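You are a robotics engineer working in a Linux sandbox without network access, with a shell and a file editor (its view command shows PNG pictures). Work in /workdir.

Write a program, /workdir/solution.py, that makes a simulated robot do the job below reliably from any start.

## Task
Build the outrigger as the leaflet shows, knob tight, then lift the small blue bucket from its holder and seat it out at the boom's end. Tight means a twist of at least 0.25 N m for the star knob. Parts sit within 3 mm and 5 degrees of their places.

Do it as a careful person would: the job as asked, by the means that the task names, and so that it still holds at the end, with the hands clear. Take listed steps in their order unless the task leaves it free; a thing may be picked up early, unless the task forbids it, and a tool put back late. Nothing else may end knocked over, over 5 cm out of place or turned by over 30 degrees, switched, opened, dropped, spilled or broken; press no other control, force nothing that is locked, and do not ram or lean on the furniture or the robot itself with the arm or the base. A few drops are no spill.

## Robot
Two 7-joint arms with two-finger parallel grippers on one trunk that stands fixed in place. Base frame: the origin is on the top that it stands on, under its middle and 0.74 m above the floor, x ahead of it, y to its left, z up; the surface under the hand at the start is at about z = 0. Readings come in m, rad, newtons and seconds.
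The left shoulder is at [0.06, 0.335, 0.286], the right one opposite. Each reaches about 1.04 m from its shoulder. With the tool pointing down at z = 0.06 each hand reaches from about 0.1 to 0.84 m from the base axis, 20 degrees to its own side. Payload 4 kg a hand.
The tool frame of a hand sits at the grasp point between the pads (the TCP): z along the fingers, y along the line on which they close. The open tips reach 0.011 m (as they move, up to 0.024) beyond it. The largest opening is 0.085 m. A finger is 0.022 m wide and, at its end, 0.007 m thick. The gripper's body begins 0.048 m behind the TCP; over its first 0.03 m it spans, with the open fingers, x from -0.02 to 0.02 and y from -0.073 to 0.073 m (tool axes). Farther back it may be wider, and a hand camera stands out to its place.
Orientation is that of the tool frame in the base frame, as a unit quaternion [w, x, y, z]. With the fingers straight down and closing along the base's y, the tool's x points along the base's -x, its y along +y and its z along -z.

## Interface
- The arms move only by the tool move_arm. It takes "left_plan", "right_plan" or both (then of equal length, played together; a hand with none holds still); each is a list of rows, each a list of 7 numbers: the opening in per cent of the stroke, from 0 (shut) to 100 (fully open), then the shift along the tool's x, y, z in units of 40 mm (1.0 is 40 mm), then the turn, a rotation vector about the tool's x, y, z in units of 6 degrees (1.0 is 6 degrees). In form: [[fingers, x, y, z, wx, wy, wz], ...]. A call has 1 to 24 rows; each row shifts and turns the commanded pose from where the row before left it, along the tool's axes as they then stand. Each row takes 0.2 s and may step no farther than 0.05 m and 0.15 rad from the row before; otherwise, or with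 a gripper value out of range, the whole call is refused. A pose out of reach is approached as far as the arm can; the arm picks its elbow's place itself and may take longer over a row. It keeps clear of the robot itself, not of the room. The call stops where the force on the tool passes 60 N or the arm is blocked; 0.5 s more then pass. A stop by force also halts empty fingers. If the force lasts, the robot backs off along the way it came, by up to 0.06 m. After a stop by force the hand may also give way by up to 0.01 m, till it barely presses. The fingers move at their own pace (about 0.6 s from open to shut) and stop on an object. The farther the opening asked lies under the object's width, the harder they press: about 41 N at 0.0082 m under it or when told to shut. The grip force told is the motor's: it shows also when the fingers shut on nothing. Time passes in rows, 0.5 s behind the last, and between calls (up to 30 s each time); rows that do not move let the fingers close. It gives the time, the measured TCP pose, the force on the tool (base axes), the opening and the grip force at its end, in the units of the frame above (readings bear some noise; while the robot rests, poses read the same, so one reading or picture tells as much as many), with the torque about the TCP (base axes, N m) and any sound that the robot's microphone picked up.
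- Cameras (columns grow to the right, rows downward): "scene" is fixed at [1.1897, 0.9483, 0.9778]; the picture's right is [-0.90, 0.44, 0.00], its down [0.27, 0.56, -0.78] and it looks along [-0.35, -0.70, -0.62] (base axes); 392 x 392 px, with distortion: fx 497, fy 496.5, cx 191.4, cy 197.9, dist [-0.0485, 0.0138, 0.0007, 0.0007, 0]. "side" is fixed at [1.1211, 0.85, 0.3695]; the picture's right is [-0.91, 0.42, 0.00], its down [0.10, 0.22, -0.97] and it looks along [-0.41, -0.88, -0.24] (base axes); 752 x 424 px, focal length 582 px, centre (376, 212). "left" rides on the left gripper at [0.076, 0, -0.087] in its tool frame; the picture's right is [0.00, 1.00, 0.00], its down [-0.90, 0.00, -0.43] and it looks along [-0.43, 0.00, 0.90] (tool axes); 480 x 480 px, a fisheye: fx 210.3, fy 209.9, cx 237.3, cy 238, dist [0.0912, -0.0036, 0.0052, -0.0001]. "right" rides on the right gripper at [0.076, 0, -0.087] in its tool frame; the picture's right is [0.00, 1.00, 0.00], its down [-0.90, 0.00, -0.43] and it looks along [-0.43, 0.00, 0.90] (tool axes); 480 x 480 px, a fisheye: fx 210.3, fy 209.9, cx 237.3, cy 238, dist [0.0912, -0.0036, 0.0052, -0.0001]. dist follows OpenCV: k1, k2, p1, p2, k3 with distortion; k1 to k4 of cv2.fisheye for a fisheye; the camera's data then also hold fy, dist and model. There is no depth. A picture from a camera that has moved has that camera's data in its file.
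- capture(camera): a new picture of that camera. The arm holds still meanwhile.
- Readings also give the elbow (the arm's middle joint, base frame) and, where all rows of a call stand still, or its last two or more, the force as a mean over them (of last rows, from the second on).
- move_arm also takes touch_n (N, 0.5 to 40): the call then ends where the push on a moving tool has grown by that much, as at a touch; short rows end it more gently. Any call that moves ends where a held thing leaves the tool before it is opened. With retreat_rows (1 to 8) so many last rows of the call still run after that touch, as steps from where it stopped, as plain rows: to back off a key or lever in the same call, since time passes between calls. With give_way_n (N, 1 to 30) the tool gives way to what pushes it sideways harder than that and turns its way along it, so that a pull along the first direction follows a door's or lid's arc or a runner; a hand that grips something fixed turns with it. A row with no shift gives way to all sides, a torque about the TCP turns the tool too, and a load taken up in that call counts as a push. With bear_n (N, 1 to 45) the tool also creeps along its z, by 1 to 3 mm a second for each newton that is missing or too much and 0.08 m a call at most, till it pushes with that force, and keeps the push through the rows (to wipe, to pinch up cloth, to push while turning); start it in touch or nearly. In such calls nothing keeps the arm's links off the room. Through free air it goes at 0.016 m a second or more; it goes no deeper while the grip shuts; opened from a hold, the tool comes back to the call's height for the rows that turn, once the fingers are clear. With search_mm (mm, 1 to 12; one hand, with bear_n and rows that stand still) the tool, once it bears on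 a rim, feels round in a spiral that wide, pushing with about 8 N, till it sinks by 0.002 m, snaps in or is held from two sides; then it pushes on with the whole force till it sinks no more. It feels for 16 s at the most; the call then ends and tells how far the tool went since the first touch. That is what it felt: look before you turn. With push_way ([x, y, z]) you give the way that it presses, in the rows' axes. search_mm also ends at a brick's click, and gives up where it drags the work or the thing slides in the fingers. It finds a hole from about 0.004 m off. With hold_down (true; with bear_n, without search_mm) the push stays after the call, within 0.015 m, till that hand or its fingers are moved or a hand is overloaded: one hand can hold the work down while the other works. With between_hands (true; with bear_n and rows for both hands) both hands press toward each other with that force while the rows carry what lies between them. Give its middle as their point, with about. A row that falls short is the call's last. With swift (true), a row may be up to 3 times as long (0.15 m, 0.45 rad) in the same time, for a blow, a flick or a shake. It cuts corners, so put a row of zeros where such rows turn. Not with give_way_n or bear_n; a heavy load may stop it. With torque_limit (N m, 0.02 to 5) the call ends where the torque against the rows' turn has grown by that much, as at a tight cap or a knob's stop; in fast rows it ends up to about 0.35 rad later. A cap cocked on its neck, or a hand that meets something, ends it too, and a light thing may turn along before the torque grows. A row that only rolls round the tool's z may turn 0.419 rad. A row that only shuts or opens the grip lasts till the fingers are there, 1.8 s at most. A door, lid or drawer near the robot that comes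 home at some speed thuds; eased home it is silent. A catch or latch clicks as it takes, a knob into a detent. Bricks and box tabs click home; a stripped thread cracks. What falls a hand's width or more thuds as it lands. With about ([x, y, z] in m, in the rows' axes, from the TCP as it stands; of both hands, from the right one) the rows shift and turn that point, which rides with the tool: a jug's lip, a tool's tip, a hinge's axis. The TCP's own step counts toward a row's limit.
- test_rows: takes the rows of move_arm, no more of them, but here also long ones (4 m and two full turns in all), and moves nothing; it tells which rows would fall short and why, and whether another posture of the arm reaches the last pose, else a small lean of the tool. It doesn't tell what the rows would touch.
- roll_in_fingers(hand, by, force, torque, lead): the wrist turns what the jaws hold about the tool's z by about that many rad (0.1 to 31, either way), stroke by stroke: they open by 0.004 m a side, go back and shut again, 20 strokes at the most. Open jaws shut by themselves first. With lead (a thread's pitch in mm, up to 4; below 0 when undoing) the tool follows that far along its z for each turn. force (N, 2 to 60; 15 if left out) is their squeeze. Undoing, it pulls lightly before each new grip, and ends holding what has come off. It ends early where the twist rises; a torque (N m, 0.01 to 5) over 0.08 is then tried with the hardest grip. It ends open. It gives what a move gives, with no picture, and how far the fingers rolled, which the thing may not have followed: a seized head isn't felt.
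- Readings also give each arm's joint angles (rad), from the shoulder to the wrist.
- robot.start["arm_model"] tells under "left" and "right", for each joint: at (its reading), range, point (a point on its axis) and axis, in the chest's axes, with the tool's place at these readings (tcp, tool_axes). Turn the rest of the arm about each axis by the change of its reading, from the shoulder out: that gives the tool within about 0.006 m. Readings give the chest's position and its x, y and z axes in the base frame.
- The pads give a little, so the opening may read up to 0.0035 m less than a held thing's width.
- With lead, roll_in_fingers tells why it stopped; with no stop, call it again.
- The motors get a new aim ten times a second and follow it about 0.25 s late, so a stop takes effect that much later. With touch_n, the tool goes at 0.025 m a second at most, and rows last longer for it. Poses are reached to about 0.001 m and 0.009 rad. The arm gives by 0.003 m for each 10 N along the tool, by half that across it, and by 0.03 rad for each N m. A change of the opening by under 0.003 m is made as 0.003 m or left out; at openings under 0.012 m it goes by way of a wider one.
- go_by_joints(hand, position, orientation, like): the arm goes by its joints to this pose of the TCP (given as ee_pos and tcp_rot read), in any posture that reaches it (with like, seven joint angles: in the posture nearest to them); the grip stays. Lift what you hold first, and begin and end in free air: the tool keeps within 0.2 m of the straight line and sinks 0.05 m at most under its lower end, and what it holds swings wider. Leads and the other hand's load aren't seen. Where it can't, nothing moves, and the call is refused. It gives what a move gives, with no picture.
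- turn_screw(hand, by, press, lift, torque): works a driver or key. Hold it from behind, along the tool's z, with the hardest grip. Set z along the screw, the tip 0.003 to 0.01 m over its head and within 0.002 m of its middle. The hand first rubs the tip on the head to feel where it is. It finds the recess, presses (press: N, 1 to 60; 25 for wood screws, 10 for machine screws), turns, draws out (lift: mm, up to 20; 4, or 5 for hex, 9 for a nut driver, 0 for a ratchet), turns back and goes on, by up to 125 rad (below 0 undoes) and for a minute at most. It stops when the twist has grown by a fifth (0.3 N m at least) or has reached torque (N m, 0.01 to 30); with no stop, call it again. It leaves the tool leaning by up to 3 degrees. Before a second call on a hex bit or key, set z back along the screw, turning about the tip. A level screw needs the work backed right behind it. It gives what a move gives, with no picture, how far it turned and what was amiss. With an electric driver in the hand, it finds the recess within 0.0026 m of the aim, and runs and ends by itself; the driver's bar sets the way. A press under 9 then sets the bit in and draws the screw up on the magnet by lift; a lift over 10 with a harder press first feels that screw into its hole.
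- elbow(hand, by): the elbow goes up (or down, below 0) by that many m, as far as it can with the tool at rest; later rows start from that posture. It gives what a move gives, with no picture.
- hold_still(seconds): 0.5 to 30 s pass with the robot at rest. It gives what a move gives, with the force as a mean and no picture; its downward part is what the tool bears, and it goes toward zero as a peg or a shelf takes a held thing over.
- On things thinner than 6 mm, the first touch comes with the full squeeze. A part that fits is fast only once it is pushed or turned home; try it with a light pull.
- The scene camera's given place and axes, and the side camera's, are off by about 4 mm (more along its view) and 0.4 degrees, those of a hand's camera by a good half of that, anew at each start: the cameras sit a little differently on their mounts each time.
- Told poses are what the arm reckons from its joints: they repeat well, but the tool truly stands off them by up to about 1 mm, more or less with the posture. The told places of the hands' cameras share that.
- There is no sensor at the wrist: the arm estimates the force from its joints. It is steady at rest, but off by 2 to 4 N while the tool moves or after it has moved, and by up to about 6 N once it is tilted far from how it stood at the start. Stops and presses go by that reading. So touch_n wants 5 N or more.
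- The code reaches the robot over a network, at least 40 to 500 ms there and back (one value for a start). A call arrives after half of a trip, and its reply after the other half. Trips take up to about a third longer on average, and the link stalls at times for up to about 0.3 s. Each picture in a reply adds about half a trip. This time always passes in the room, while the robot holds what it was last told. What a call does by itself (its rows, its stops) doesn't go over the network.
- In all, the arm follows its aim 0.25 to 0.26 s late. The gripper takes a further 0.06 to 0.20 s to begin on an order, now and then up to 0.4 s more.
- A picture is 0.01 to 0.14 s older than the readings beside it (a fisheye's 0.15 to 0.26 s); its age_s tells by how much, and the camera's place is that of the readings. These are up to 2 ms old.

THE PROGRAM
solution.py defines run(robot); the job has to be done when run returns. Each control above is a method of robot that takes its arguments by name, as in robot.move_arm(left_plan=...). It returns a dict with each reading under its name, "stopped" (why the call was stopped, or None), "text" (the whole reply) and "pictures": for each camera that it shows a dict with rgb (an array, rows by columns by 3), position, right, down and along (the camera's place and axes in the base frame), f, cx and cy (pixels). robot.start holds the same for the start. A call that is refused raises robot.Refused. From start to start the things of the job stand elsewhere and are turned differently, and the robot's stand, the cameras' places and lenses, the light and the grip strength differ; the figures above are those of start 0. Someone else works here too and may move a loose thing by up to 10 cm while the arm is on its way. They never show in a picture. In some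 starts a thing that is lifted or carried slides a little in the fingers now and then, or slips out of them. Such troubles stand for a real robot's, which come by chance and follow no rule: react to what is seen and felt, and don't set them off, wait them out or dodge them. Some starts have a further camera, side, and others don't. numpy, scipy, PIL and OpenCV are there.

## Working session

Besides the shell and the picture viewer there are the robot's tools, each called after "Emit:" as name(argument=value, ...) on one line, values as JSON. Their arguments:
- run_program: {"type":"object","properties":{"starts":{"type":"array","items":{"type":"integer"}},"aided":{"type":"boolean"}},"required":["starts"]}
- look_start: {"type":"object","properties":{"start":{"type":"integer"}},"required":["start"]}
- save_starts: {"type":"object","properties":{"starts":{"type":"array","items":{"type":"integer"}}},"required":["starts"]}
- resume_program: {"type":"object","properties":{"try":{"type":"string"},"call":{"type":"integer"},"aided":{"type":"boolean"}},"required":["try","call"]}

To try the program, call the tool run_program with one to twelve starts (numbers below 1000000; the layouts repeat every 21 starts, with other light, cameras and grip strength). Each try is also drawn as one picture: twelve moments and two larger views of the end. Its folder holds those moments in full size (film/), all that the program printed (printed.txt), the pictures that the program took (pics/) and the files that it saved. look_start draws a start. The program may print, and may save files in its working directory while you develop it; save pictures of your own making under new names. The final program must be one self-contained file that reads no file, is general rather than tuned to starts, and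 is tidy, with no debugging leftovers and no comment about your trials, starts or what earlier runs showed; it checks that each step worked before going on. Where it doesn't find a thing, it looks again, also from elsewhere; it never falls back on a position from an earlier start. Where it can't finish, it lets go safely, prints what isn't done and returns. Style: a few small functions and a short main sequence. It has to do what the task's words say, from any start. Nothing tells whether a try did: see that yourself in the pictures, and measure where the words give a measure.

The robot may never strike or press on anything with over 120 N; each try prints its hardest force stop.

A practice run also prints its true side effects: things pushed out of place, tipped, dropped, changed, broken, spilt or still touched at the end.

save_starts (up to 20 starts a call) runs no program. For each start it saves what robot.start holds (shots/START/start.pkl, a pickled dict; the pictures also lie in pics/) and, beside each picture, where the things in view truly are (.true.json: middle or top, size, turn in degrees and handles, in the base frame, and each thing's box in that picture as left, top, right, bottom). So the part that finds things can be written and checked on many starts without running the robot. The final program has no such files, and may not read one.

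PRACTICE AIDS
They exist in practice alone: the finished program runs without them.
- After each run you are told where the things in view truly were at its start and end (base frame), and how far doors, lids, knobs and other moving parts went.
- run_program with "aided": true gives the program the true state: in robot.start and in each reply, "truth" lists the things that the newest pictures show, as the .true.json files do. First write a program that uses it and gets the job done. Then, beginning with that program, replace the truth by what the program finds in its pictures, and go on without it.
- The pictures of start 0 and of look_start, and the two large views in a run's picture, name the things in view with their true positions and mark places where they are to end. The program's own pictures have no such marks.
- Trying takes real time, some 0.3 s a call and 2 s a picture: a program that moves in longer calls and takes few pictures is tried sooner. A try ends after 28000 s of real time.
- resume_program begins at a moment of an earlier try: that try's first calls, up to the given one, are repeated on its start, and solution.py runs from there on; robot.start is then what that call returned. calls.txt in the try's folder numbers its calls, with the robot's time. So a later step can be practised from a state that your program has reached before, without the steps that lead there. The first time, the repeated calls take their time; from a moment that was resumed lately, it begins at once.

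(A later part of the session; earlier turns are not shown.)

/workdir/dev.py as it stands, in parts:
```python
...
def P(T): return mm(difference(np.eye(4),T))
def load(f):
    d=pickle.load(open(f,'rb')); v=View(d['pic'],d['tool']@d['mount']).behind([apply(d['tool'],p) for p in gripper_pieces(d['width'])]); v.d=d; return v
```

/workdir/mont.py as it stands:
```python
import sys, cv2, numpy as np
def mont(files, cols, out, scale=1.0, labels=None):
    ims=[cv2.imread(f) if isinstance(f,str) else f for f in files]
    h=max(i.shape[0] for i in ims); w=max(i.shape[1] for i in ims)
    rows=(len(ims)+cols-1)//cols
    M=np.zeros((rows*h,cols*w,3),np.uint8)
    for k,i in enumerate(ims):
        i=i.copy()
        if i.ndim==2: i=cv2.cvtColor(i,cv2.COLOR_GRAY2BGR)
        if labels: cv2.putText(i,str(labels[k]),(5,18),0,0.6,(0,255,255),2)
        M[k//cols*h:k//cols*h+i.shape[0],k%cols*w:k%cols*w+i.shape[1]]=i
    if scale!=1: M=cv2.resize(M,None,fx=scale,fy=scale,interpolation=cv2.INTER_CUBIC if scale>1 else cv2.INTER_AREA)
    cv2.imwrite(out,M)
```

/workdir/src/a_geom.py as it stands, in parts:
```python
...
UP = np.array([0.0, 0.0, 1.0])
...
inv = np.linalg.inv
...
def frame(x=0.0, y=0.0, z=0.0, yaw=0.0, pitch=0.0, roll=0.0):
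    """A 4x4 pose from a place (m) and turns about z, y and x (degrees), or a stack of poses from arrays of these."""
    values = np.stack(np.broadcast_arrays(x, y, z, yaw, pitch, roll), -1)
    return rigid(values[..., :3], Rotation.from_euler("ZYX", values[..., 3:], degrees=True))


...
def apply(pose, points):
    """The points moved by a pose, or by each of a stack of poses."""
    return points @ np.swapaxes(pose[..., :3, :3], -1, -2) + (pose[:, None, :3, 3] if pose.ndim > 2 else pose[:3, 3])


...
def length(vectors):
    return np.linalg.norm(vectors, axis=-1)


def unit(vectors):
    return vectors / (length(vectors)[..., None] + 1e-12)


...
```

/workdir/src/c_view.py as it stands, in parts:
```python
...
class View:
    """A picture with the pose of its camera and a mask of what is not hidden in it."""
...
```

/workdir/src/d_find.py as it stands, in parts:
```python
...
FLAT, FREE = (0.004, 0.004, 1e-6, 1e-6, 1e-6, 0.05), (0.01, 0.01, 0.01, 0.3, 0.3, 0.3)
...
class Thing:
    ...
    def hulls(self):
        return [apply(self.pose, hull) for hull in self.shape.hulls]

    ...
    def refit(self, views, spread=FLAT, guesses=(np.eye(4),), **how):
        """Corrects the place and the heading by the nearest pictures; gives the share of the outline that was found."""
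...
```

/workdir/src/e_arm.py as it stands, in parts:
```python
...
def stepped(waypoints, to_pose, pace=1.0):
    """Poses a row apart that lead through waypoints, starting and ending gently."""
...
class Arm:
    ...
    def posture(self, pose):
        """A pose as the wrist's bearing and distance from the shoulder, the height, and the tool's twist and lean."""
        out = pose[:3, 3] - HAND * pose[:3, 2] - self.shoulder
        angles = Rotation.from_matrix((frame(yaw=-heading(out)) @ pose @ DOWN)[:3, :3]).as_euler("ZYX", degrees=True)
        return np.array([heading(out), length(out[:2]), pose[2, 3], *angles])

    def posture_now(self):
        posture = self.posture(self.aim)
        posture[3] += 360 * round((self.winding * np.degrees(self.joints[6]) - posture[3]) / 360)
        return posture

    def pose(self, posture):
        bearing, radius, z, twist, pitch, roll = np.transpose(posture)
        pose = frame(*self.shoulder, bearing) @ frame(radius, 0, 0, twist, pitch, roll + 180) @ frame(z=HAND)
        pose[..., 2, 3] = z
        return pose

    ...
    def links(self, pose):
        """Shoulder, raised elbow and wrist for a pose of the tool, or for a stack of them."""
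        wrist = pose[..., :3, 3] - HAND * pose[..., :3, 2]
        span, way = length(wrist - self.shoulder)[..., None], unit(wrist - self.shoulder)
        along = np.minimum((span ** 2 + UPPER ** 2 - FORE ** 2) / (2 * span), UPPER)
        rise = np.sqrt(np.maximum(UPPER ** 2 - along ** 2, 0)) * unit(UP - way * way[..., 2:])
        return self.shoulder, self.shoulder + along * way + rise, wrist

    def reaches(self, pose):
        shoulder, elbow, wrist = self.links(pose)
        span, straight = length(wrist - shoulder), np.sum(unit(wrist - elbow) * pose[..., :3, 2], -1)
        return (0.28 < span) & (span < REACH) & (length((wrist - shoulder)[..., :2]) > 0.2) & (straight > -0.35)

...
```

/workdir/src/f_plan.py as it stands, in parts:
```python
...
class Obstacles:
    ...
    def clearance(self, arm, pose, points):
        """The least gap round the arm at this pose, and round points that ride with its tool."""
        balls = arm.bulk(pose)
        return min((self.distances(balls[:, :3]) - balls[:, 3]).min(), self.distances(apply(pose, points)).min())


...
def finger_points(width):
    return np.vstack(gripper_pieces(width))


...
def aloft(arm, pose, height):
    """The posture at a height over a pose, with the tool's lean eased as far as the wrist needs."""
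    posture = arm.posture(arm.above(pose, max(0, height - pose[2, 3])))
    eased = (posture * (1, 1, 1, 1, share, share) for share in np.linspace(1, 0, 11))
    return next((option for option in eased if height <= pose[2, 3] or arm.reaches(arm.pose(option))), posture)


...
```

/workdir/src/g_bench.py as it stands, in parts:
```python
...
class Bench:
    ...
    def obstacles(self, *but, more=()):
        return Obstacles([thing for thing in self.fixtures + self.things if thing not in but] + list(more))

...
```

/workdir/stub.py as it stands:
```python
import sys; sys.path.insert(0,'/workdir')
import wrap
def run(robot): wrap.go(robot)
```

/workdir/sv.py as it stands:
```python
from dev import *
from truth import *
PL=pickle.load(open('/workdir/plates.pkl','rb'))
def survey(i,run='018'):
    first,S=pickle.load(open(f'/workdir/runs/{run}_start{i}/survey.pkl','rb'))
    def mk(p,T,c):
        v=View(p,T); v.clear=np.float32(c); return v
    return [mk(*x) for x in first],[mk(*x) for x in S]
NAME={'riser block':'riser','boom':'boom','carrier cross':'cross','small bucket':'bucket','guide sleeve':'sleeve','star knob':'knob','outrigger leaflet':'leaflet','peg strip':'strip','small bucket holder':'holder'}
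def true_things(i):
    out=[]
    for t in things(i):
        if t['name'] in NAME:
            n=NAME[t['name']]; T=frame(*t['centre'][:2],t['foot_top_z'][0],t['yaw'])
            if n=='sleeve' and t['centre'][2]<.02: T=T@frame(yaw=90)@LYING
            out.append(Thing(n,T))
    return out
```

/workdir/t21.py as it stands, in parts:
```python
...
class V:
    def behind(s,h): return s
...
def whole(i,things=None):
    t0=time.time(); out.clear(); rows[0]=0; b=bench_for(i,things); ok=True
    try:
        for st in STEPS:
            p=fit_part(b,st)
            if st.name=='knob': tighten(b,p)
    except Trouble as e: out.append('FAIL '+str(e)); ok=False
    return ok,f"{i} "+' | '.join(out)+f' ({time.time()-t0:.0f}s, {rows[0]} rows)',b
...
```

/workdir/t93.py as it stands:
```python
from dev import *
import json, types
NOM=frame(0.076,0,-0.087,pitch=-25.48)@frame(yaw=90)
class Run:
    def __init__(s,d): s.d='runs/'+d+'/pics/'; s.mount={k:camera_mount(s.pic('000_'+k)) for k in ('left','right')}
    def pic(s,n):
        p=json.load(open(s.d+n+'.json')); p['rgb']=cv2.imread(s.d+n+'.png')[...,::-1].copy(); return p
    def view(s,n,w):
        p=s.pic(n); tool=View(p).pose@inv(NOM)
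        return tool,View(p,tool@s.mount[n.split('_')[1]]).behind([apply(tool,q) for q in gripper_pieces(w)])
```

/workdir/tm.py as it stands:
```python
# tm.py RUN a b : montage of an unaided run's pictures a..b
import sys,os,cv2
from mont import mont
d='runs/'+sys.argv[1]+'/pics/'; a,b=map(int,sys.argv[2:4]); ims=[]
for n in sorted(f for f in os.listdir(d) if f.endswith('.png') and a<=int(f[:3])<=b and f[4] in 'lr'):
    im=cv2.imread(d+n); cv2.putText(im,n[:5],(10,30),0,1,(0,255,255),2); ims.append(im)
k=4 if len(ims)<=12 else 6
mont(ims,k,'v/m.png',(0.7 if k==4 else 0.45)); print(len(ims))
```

View /workdir/v/m.png

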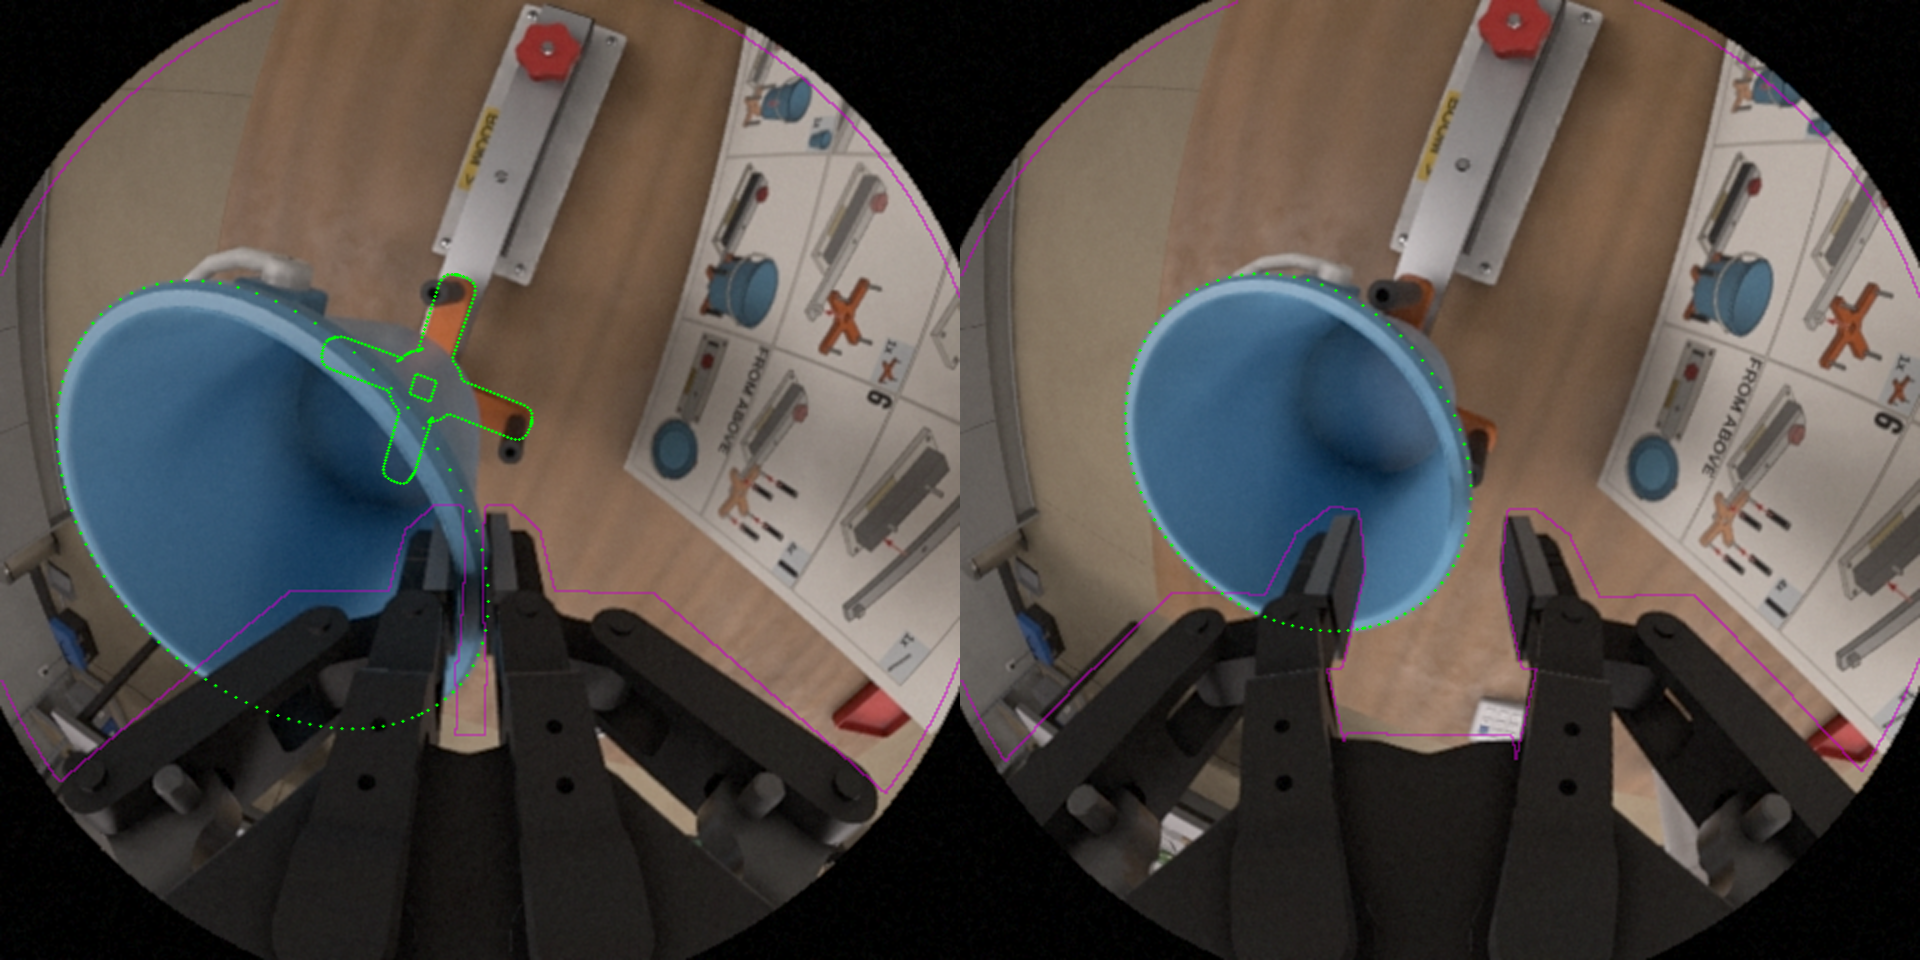

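```bash
cd /workdir; cat > t109.py <<'E'
from t93 import *
D={3036:(367,64,368,64,135),3037:(604,-15,606,-15,90),3038:(367,62,368,63,135),3039:(535,-155,535,-155,0),3040:(367,63,368,64,135),3041:(606,-16,605,-16,90),3042:(605,-16,605,-15,90),3043:(296,64,297,64,135),3044:(606,-14,606,-15,90),3045:(608,-15,606,-15,90),3046:(368,62,368,63,135),3047:(368,64,368,63,135)}
for s,(bx,by,cx,cy,yaw) in D.items():
    R=Run(f'048_start{s}'); names=sorted(f[:-4] for f in os.listdir(R.d) if f.endswith('.png'))[-2:]
    tool,v=R.view(names[1],.045); tool0,v0=R.view(names[0],.008)
    b=Thing('bucket',frame(bx/1e3,by/1e3,.070,yaw)); sh=b.refit([v])
    held=Thing('bucket',frame(cx/1e3,cy/1e3,.070+.058+.025,yaw)); s0=held.refit([v0],(0.002,0.002,0.002,0.03,0.04,0.01))
    cross=Thing('cross',frame(cx/1e3,cy/1e3,.056,yaw)); sc=cross.refit([v0.behind(held.hulls())],(0.001,0.001,*FLAT[2:5],0.005))
    plate=Thing('plate',frame(cx/1e3,cy/1e3,0,yaw)@frame(-.205)); sp=plate.refit([v0.behind(held.hulls())])
    away=unit((b.pose-tool)[:3,3]*(1,1,0)); A=np.array([away,np.cross(UP,away)])
    f=lambda p:(A@np.r_[p[:2],0]).round(1)
    T=np.array([bx,by]); C=np.array([cx,cy])
    print(s,names[1][4],'true b-c',f(T-C),'meas b-c',f((P(b.pose)-P(cross.pose))),'b err',f(P(b.pose)[:2]-T),'c err',f(P(cross.pose)[:2]-C),'held z',round(P(held.pose)[2]-153,1),'tilt',f(held.pose[:3,2]*57.3),np.round([sh,s0,sc],2))
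E
python3 t109.py
```

```text
3036 r true b-c [-0.7  0.7] meas b-c [-0.5  1.1] b err [-0.3  1.2] c err [-0.5  0.8] held z -0.2 tilt [0.1 0. ] [0.94 0.77 0.63]
3037 r true b-c [-2.  0.] meas b-c [-0.9 -0.1] b err [ 0.3 -0.5] c err [-0.8 -0.3] held z 1.5 tilt [-0.   0.1] [0.93 0.89 0.74]
3038 r true b-c [-1.4 -0. ] meas b-c [-1.  -0.7] b err [-0.9  0.2] c err [-1.3  0.9] held z 0.8 tilt [ 2.7 -0.3] [0.93 0.78 0.75]
3039 l true b-c [0. 0.] meas b-c [0.4 0.6] b err [0.3 1. ] c err [-0.1  0.3] held z -0.1 tilt [ 0.  -0.7] [0.84 0.71 0.73]
3040 r true b-c [-1.4 -0. ] meas b-c [-1.2  0.1] b err [-0.7 -0.6] c err [-0.9 -0.7] held z 2.9 tilt [-0.1 -0.2] [0.95 0.77 0.71]
3041 r true b-c [ 0.9 -0.4] meas b-c [ 0.1 -0.6] b err [-0.4  0.1] c err [0.4 0.4] held z 0.9 tilt [1.4 0.4] [0.9  0.94 0.74]
3042 l true b-c [ 0. -1.] meas b-c [ 0.9 -1.1] b err [0.6 1.1] c err [-0.2  1.2] held z -1.4 tilt [ 0.2 -0.1] [0.93 0.75 0.81]
3043 r true b-c [-0.7  0.7] meas b-c [-0.4  0.1] b err [-0.7 -1.3] c err [-1.  -0.7] held z -0.6 tilt [0.  0.2] [0.93 0.83 0.72]
3044 r true b-c [0. 1.] meas b-c [-0.2  1.5] b err [-0.3  1.7] c err [-0.1  1.2] held z 0.5 tilt [ 0.  -0.3] [0.93 0.81 0.66]
3045 r true b-c [ 1.9 -0.7] meas b-c [ 1.5 -0. ] b err [0.4 0.5] c err [ 0.8 -0.2] held z 1.3 tilt [1.4 0.2] [0.92 0.85 0.59]
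3046 r true b-c [-0.7 -0.7] meas b-c [-1.1 -0.3] b err [-0.3  1.2] c err [0.1 0.8] held z 0.6 tilt [ 0.  -0.2] [0.94 0.86 0.67]
3047 r true b-c [0.7 0.7] meas b-c [ 1.  -0.3] b err [1.3 1.3] c err [1.  2.3] held z -0.5 tilt [-0.1 -0. ] [0.91 0.83 0.74]
```

```bash
cd /workdir; for s in 3038 3047; do echo == $s; awk '{printf "%s:%s:%s ", $1,int($2),substr($4,1,3)}' runs/048_start$s/calls.txt | cut -c1-1500; echo; done; python3 tm.py 048_start3038 20 75
```

```text
== 3038
1:7:mov 2:10:mov 3:11:cap 4:14:mov 5:14:cap 6:19:mov 7:24:mov 8:27:mov 9:27:cap 10:31:mov 11:36:mov 12:39:mov 13:39:cap 14:43:mov 15:47:mov 16:52:mov 17:56:mov 18:60:mov 19:60:cap 20:66:mov 21:66:cap 22:74:mov 23:74:cap 24:76:mov 25:79:mov 26:81:mov 27:83:mov 28:83:cap 29:87:mov 30:87:cap 31:90:mov 32:94:mov 33:96:mov 34:98:mov 35:100:mov 36:101:cap 37:104:mov 38:105:cap 39:107:mov 40:109:mov 41:111:mov 42:113:mov 43:115:mov 44:118:mov 45:121:mov 46:125:mov 47:129:mov 48:129:cap 49:133:mov 50:134:cap 51:137:mov 52:137:cap 53:140:mov 54:141:cap 55:146:mov 56:151:mov 57:154:mov 58:154:cap 59:158:mov 60:161:mov 61:166:mov 62:170:mov 63:174:mov 64:174:cap 65:179:mov 66:179:cap 67:190:mov 68:190:cap 69:196:mov 70:200:mov 71:200:cap 72:203:mov 73:203:cap 74:214:mov 75:219:mov 76:221:elb 77:222:cap 78:224:mov 79:226:mov 80:228:mov 81:230:mov 82:230:cap 83:234:mov 84:234:cap 85:236:mov 86:239:mov 87:242:mov 88:244:mov 89:246:mov 90:248:mov 91:250:mov 92:253:mov 93:254:mov 94:256:mov 95:258:mov 96:260:mov 97:263:mov 98:265:mov 99:265:cap 100:270:mov 101:275:mov 102:276:cap 103:278:mov 104:278:cap 105:281:mov 106:283:mov 107:285:mov 108:287:mov 109:287:cap 110:292:mov 111:292:cap 112:295:mov 113:297:mov 114:299:mov 115:301:mov 116:303:mov 117:303:cap 118:306:mov 119:308:mov 120:310:mov 121:373:rol 122:434:rol 123:489:rol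 124:502:rol 125:504:mov 126:510:mov 127:514:mov 128:519:mov 129:519:cap 130:521:mov 131:523:mov 132:525:mov 133:527:mov 134:528:cap 135:530:mov 136:532:mov 137:534:mov

== 3047
1:6:mov 2:10:mov 3:10:cap 4:13:mov 5:13:cap 6:16:mov 7:16:cap 8:21:mov 9:25:mov 10:28:mov 11:28:cap 12:32:mov 13:35:mov 14:39:mov 15:43:mov 16:47:mov 17:47:cap 18:53:mov 19:53:cap 20:62:mov 21:67:mov 22:71:mov 23:74:mov 24:77:mov 25:77:cap 26:83:mov 27:88:mov 28:92:mov 29:97:mov 30:97:cap 31:99:mov 32:101:mov 33:103:mov 34:105:mov 35:105:cap 36:108:mov 37:112:mov 38:112:cap 39:114:mov 40:119:mov 41:120:mov 42:122:mov 43:125:mov 44:125:cap 45:128:mov 46:128:cap 47:131:mov 48:133:mov 49:134:mov 50:137:mov 51:137:cap 52:140:mov 53:140:cap 54:143:mov 55:145:mov 56:146:mov 57:148:mov 58:151:mov 59:151:cap 60:154:mov 61:154:cap 62:156:mov 63:158:mov 64:160:mov 65:162:mov 66:162:cap 67:166:mov 68:166:cap 69:169:mov 70:172:mov 71:173:mov 72:175:mov 73:177:mov 74:179:mov 75:181:mov 76:184:mov 77:185:mov 78:187:mov 79:189:mov 80:191:mov 81:193:mov 82:195:mov 83:195:cap 84:200:mov 85:202:elb 86:202:cap 87:205:mov 88:207:mov 89:209:mov 90:211:mov 91:211:cap 92:213:mov 93:215:mov 94:217:mov 95:219:mov 96:223:mov 97:228:mov 98:231:mov 99:231:cap 100:235:mov 101:235:cap 102:238:mov 103:238:cap 104:242:mov 105:245:mov 106:245:cap 107:249:mov 108:253:mov 109:255:mov 110:256:cap 111:259:mov 112:262:mov 113:267:mov 114:271:mov 115:276:mov 116:276:cap 117:281:mov 118:282:cap 119:287:mov 120:291:mov 121:294:mov 122:294:cap 123:298:mov 124:298:cap 125:300:mov 126:302:mov 127:304:mov 128:306:mov 129:306:cap 130:312:mov 131:317:mov 132:319:elb 133:319:cap 134:321:mov 135:323:mov 136:325:mov 137:327:

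11
```

View /workdir/v/m.png

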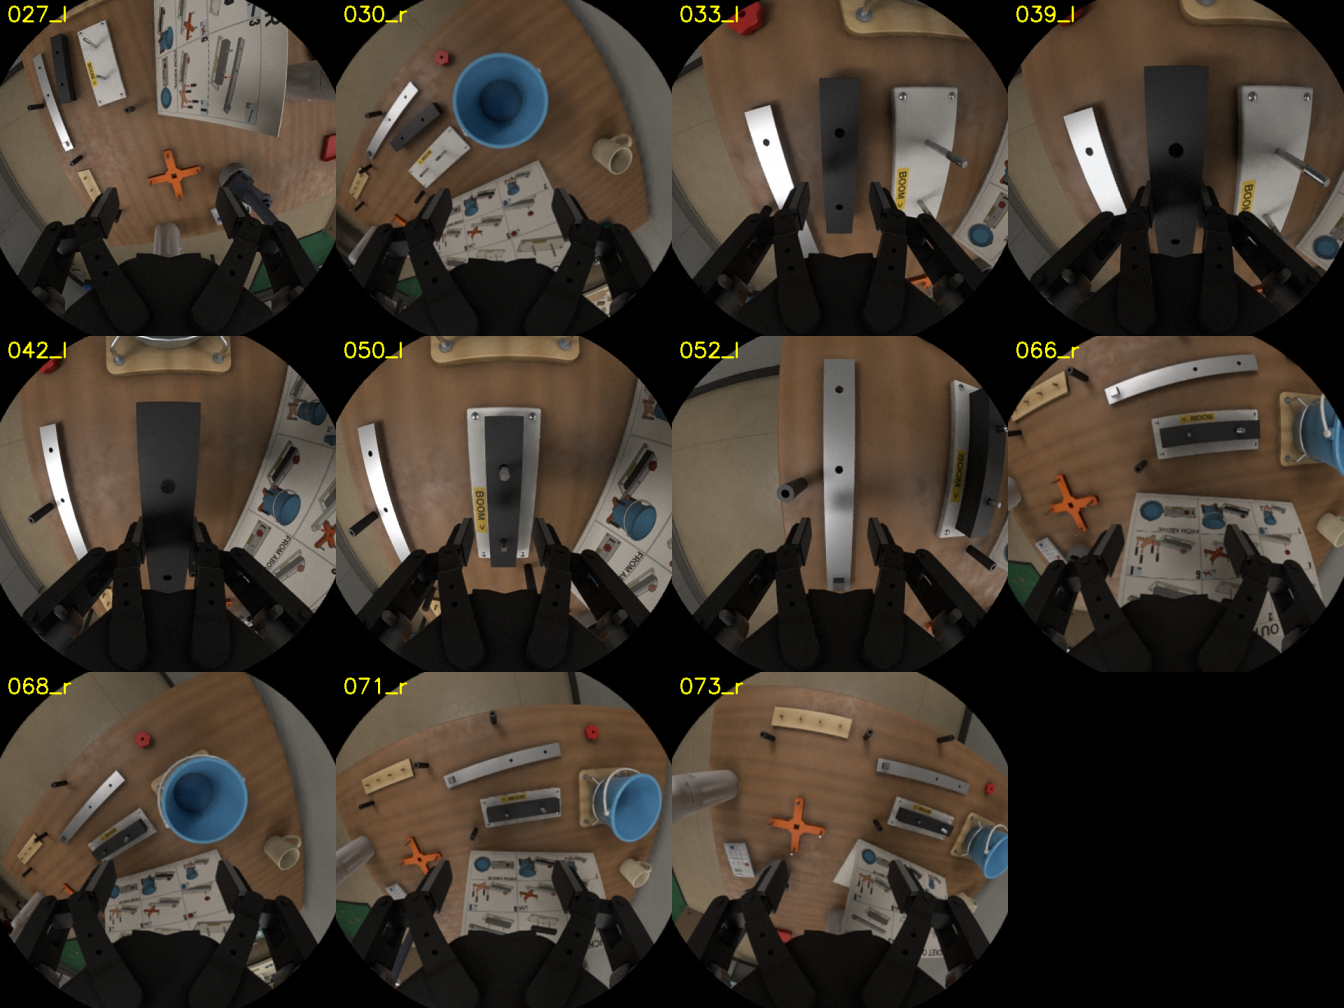

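```bash
cd /workdir; cat > t110.py <<'E'
import t21
from t21 import *
from t93 import Run, NOM
R=Run('048_start3047')
names=sorted(f[:-4] for f in os.listdir(R.d) if f.endswith('.png'))
for n in names[14:26]:
    if n[4] in 'lr': print(n,P(View(R.pic(n)).pose@inv(NOM)).round())
rng=np.random.default_rng(0)
for k in range(6):
    th=true_things(2)
    for t in th: t.pose=frame(*rng.normal(0,.0015,2))@t.pose@frame(yaw=rng.normal(0,1))
    print(whole(2,th)[1][:200])
E
python3 t110.py
```

```text
060_left [512. -81.  96. 166. -69.  -0.]
063_left [ 423.   51.  112. -168.   62.    0.]
069_left [ 423.   51.   81. -169.   62.   -0.]
071_left [494.  67.  97. 174. -47.   0.]
078_left [ 494.   66.  117. -174.   46.   -1.]
081_left [ 627.  123.   74. -165.   71.   -0.]
086_left [629. 125.  44. 165. -71.  -0.]
089_left [459. -29. 129. 166. -69.   0.]
106_left [ 507.  -78.  124. -166.   68.    0.]
110_left [809. -61.  59. 122. -76.  57.]
115_left [826. -94.  45. 127. -69.  59.]
125_right [ 481. -141.  246.  176.   38.    0.]
2 rise:l c0.0 | slee>TABLE:l c0.0 | boom:l c0.2 | settle:l c0.0 t0 r0 | knob:l c3.5 t50 | cros:r c0.0 | slee:r c0.0 | slee:l c0.0 | slee:l c0.0 | slee:r c0.7 t20 | buck:r c0.3 (5s, 1763 rows)
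2 rise:l c0.0 | slee>TABLE:l c0.0 | boom:l c0.2 | settle:l c0.0 t0 r0 | knob:l c3.3 t50 | FAIL there is no clear way for the left arm (2s, 717 rows)
2 rise:l c0.0 | slee>TABLE:l c0.0 | boom:l c0.2 | settle:l c0.0 t0 r0 | knob:l c3.2 t50 | cros:r c0.0 | slee:r c0.0 | slee:l c0.0 | slee:l c0.0 | slee:r c0.7 t20 | buck:r c0.3 (5s, 1766 rows)
2 rise:l c0.0 | slee>TABLE:l c0.0 | boom:l c0.2 | settle:l c0.0 t0 r0 | knob:l c3.3 t50 | cros:r c0.0 | slee:r c0.0 | slee:l c0.0 | slee:l c0.0 | slee:l c0.6 t15 | buck:r c0.3 (5s, 1713 rows)
2 rise:l c0.0 | slee>TABLE:r c0.0 | boom:l c0.2 | settle:l c0.0 t0 r0 | knob:l c3.2 t50 | cros:r c0.0 | slee:l c0.0 | slee:l c0.0 | slee:r c0.0 | slee:l c0.7 t15 | buck:r c0.3 (6s, 1830 rows)
2 rise:l c0.0 | slee>TABLE:l c0.0 | boom:l c0.2 | settle:l c0.0 t0 r0 | knob:l c3.4 t50 | cros:r c0.0 | slee:r c0.0 | slee:l c0.0 | slee:l c0.0 | slee:l c0.6 t15 | buck:r c0.3 (5s, 1720 rows)
```

```bash
cd /workdir; cat > t111.py <<'E'
import t21
from t21 import *
rng=np.random.default_rng(0)
_r=dev.route
def route(arm,target,obstacles,lowest=0.0,mouth=None):
    try: return _r(arm,target,obstacles,lowest,mouth)
    except Trouble:
        if arm.load:
            print('FAIL',arm.side,arm.posture(arm.aim),arm.posture(target),'twist now',arm.posture_now()[3],len(obstacles.solids))
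            pts=np.vstack([finger_points(.04),apply(arm.held,arm.load.shape.skin)])
            print(' ends',[(round(obstacles.clearance(arm,e,pts),4),bool(arm.reaches(e)),round(float(length(arm.links(e)[2]-arm.shoulder)),4)) for e in (arm.aim,target)])
            for h in (0,.11,.17,.26):
                f,l=(aloft(arm,e,h) for e in (arm.aim,target))
                print(' h',h,f,l,[(round(obstacles.clearance(arm,p,pts),3),int(arm.reaches(p)),round(float(length(arm.links(p)[2]-arm.shoulder)),4)) for p in stepped([f,l],arm.pose)[::2]])
        raise
dev.route=route
for k in range(2):
    th=true_things(2)
    for t in th: t.pose=frame(*rng.normal(0,.0015,2))@t.pose@frame(yaw=rng.normal(0,1))
    print(whole(2,th)[1][:200])
E
python3 t111.py 2>&1 | sed 's/np.float64//g'
```

```text
2 rise:l c0.0 | slee>TABLE:l c0.0 | boom:l c0.2 | settle:l c0.0 t0 r0 | knob:l c3.5 t50 | cros:r c0.0 | slee:r c0.0 | slee:l c0.0 | slee:l c0.0 | slee:r c0.7 t20 | buck:r c0.3 (6s, 1763 rows)
FAIL left [-18.53   0.69   0.05 -42.73 -50.    -0.  ] [-20.51   0.56   0.13 -79.75 -49.99   0.03] twist now -42.73192916609718 64
 ends [((0.0125), True, 0.6897), ((0.0297), True, 0.566)]
 h 0 [-18.53   0.69   0.05 -42.73 -50.    -0.  ] [-20.51   0.56   0.13 -79.75 -49.99   0.03] [((0.008), 1, 0.6848), ((0.0), 1, 0.6607), ((0.0), 1, 0.6326), ((0.013), 1, 0.6053), ((0.018), 1, 0.5789), ((0.03), 1, 0.566)]
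 h 0.11 [-18.53   0.69   0.11 -42.73 -50.    -0.  ] [-20.51   0.56   0.13 -79.75 -49.99   0.03] [((0.006), 1, 0.6842), ((0.0), 1, 0.6609), ((0.0), 1, 0.6334), ((0.005), 1, 0.6062), ((0.025), 1, 0.5793), ((0.03), 1, 0.566)]
 h 0.17 [-18.53   0.69   0.17 -42.73 -50.    -0.  ] [-20.51   0.56   0.17 -79.75 -49.99   0.03] [((0.019), 1, 0.6888), ((0.0), 1, 0.6655), ((0.0), 1, 0.638), ((0.009), 1, 0.6108), ((0.033), 1, 0.5838), ((0.032), 1, 0.5703)]
 h 0.26 [-18.53   0.69   0.26 -42.73 -50.    -0.  ] [-20.51   0.56   0.26 -79.75 -49.99   0.03] [((0.041), 1, 0.7054), ((0.037), 1, 0.6826), ((0.034), 1, 0.6558), ((0.032), 1, 0.6294), ((0.031), 1, 0.6032), ((0.031), 1, 0.5902)]
2 rise:l c0.0 | slee>TABLE:l c0.0 | boom:l c0.2 | settle:l c0.0 t0 r0 | knob:l c3.3 t50 | FAIL there is no clear way for the left arm (2s, 717 rows)
```

```bash
cd /workdir; cp stub.py solution.py; for d in runs/04[0-8]_start*; do n=$(grep -cE "left the tool|not in the fingers" $d/printed.txt 2>/dev/null); [ "$n" != 0 ] && echo -n "${d#runs/}:$n "; done; echo
```

```text
040_start4001:2 040_start4002:1 040_start4003:1 040_start4005:2 040_start4006:2 041_start4006:1 041_start4009:1 041_start4014:2 041_start4033:1 042_start3002:2 042_start3003:1 042_start3009:1 043_start4038:4 043_start4040:1 043_start4043:2 043_start4045:1 044_start3014:1 044_start3022:1 045_start3024:1 045_start3026:1 045_start3027:1 045_start3033:1 046_start3014:2 046_start3027:1 046_start4049:1 047_start4049:1 048_start3037:1 048_start3038:1 048_start3040:1 048_start3042:3 048_start3044:2 
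```

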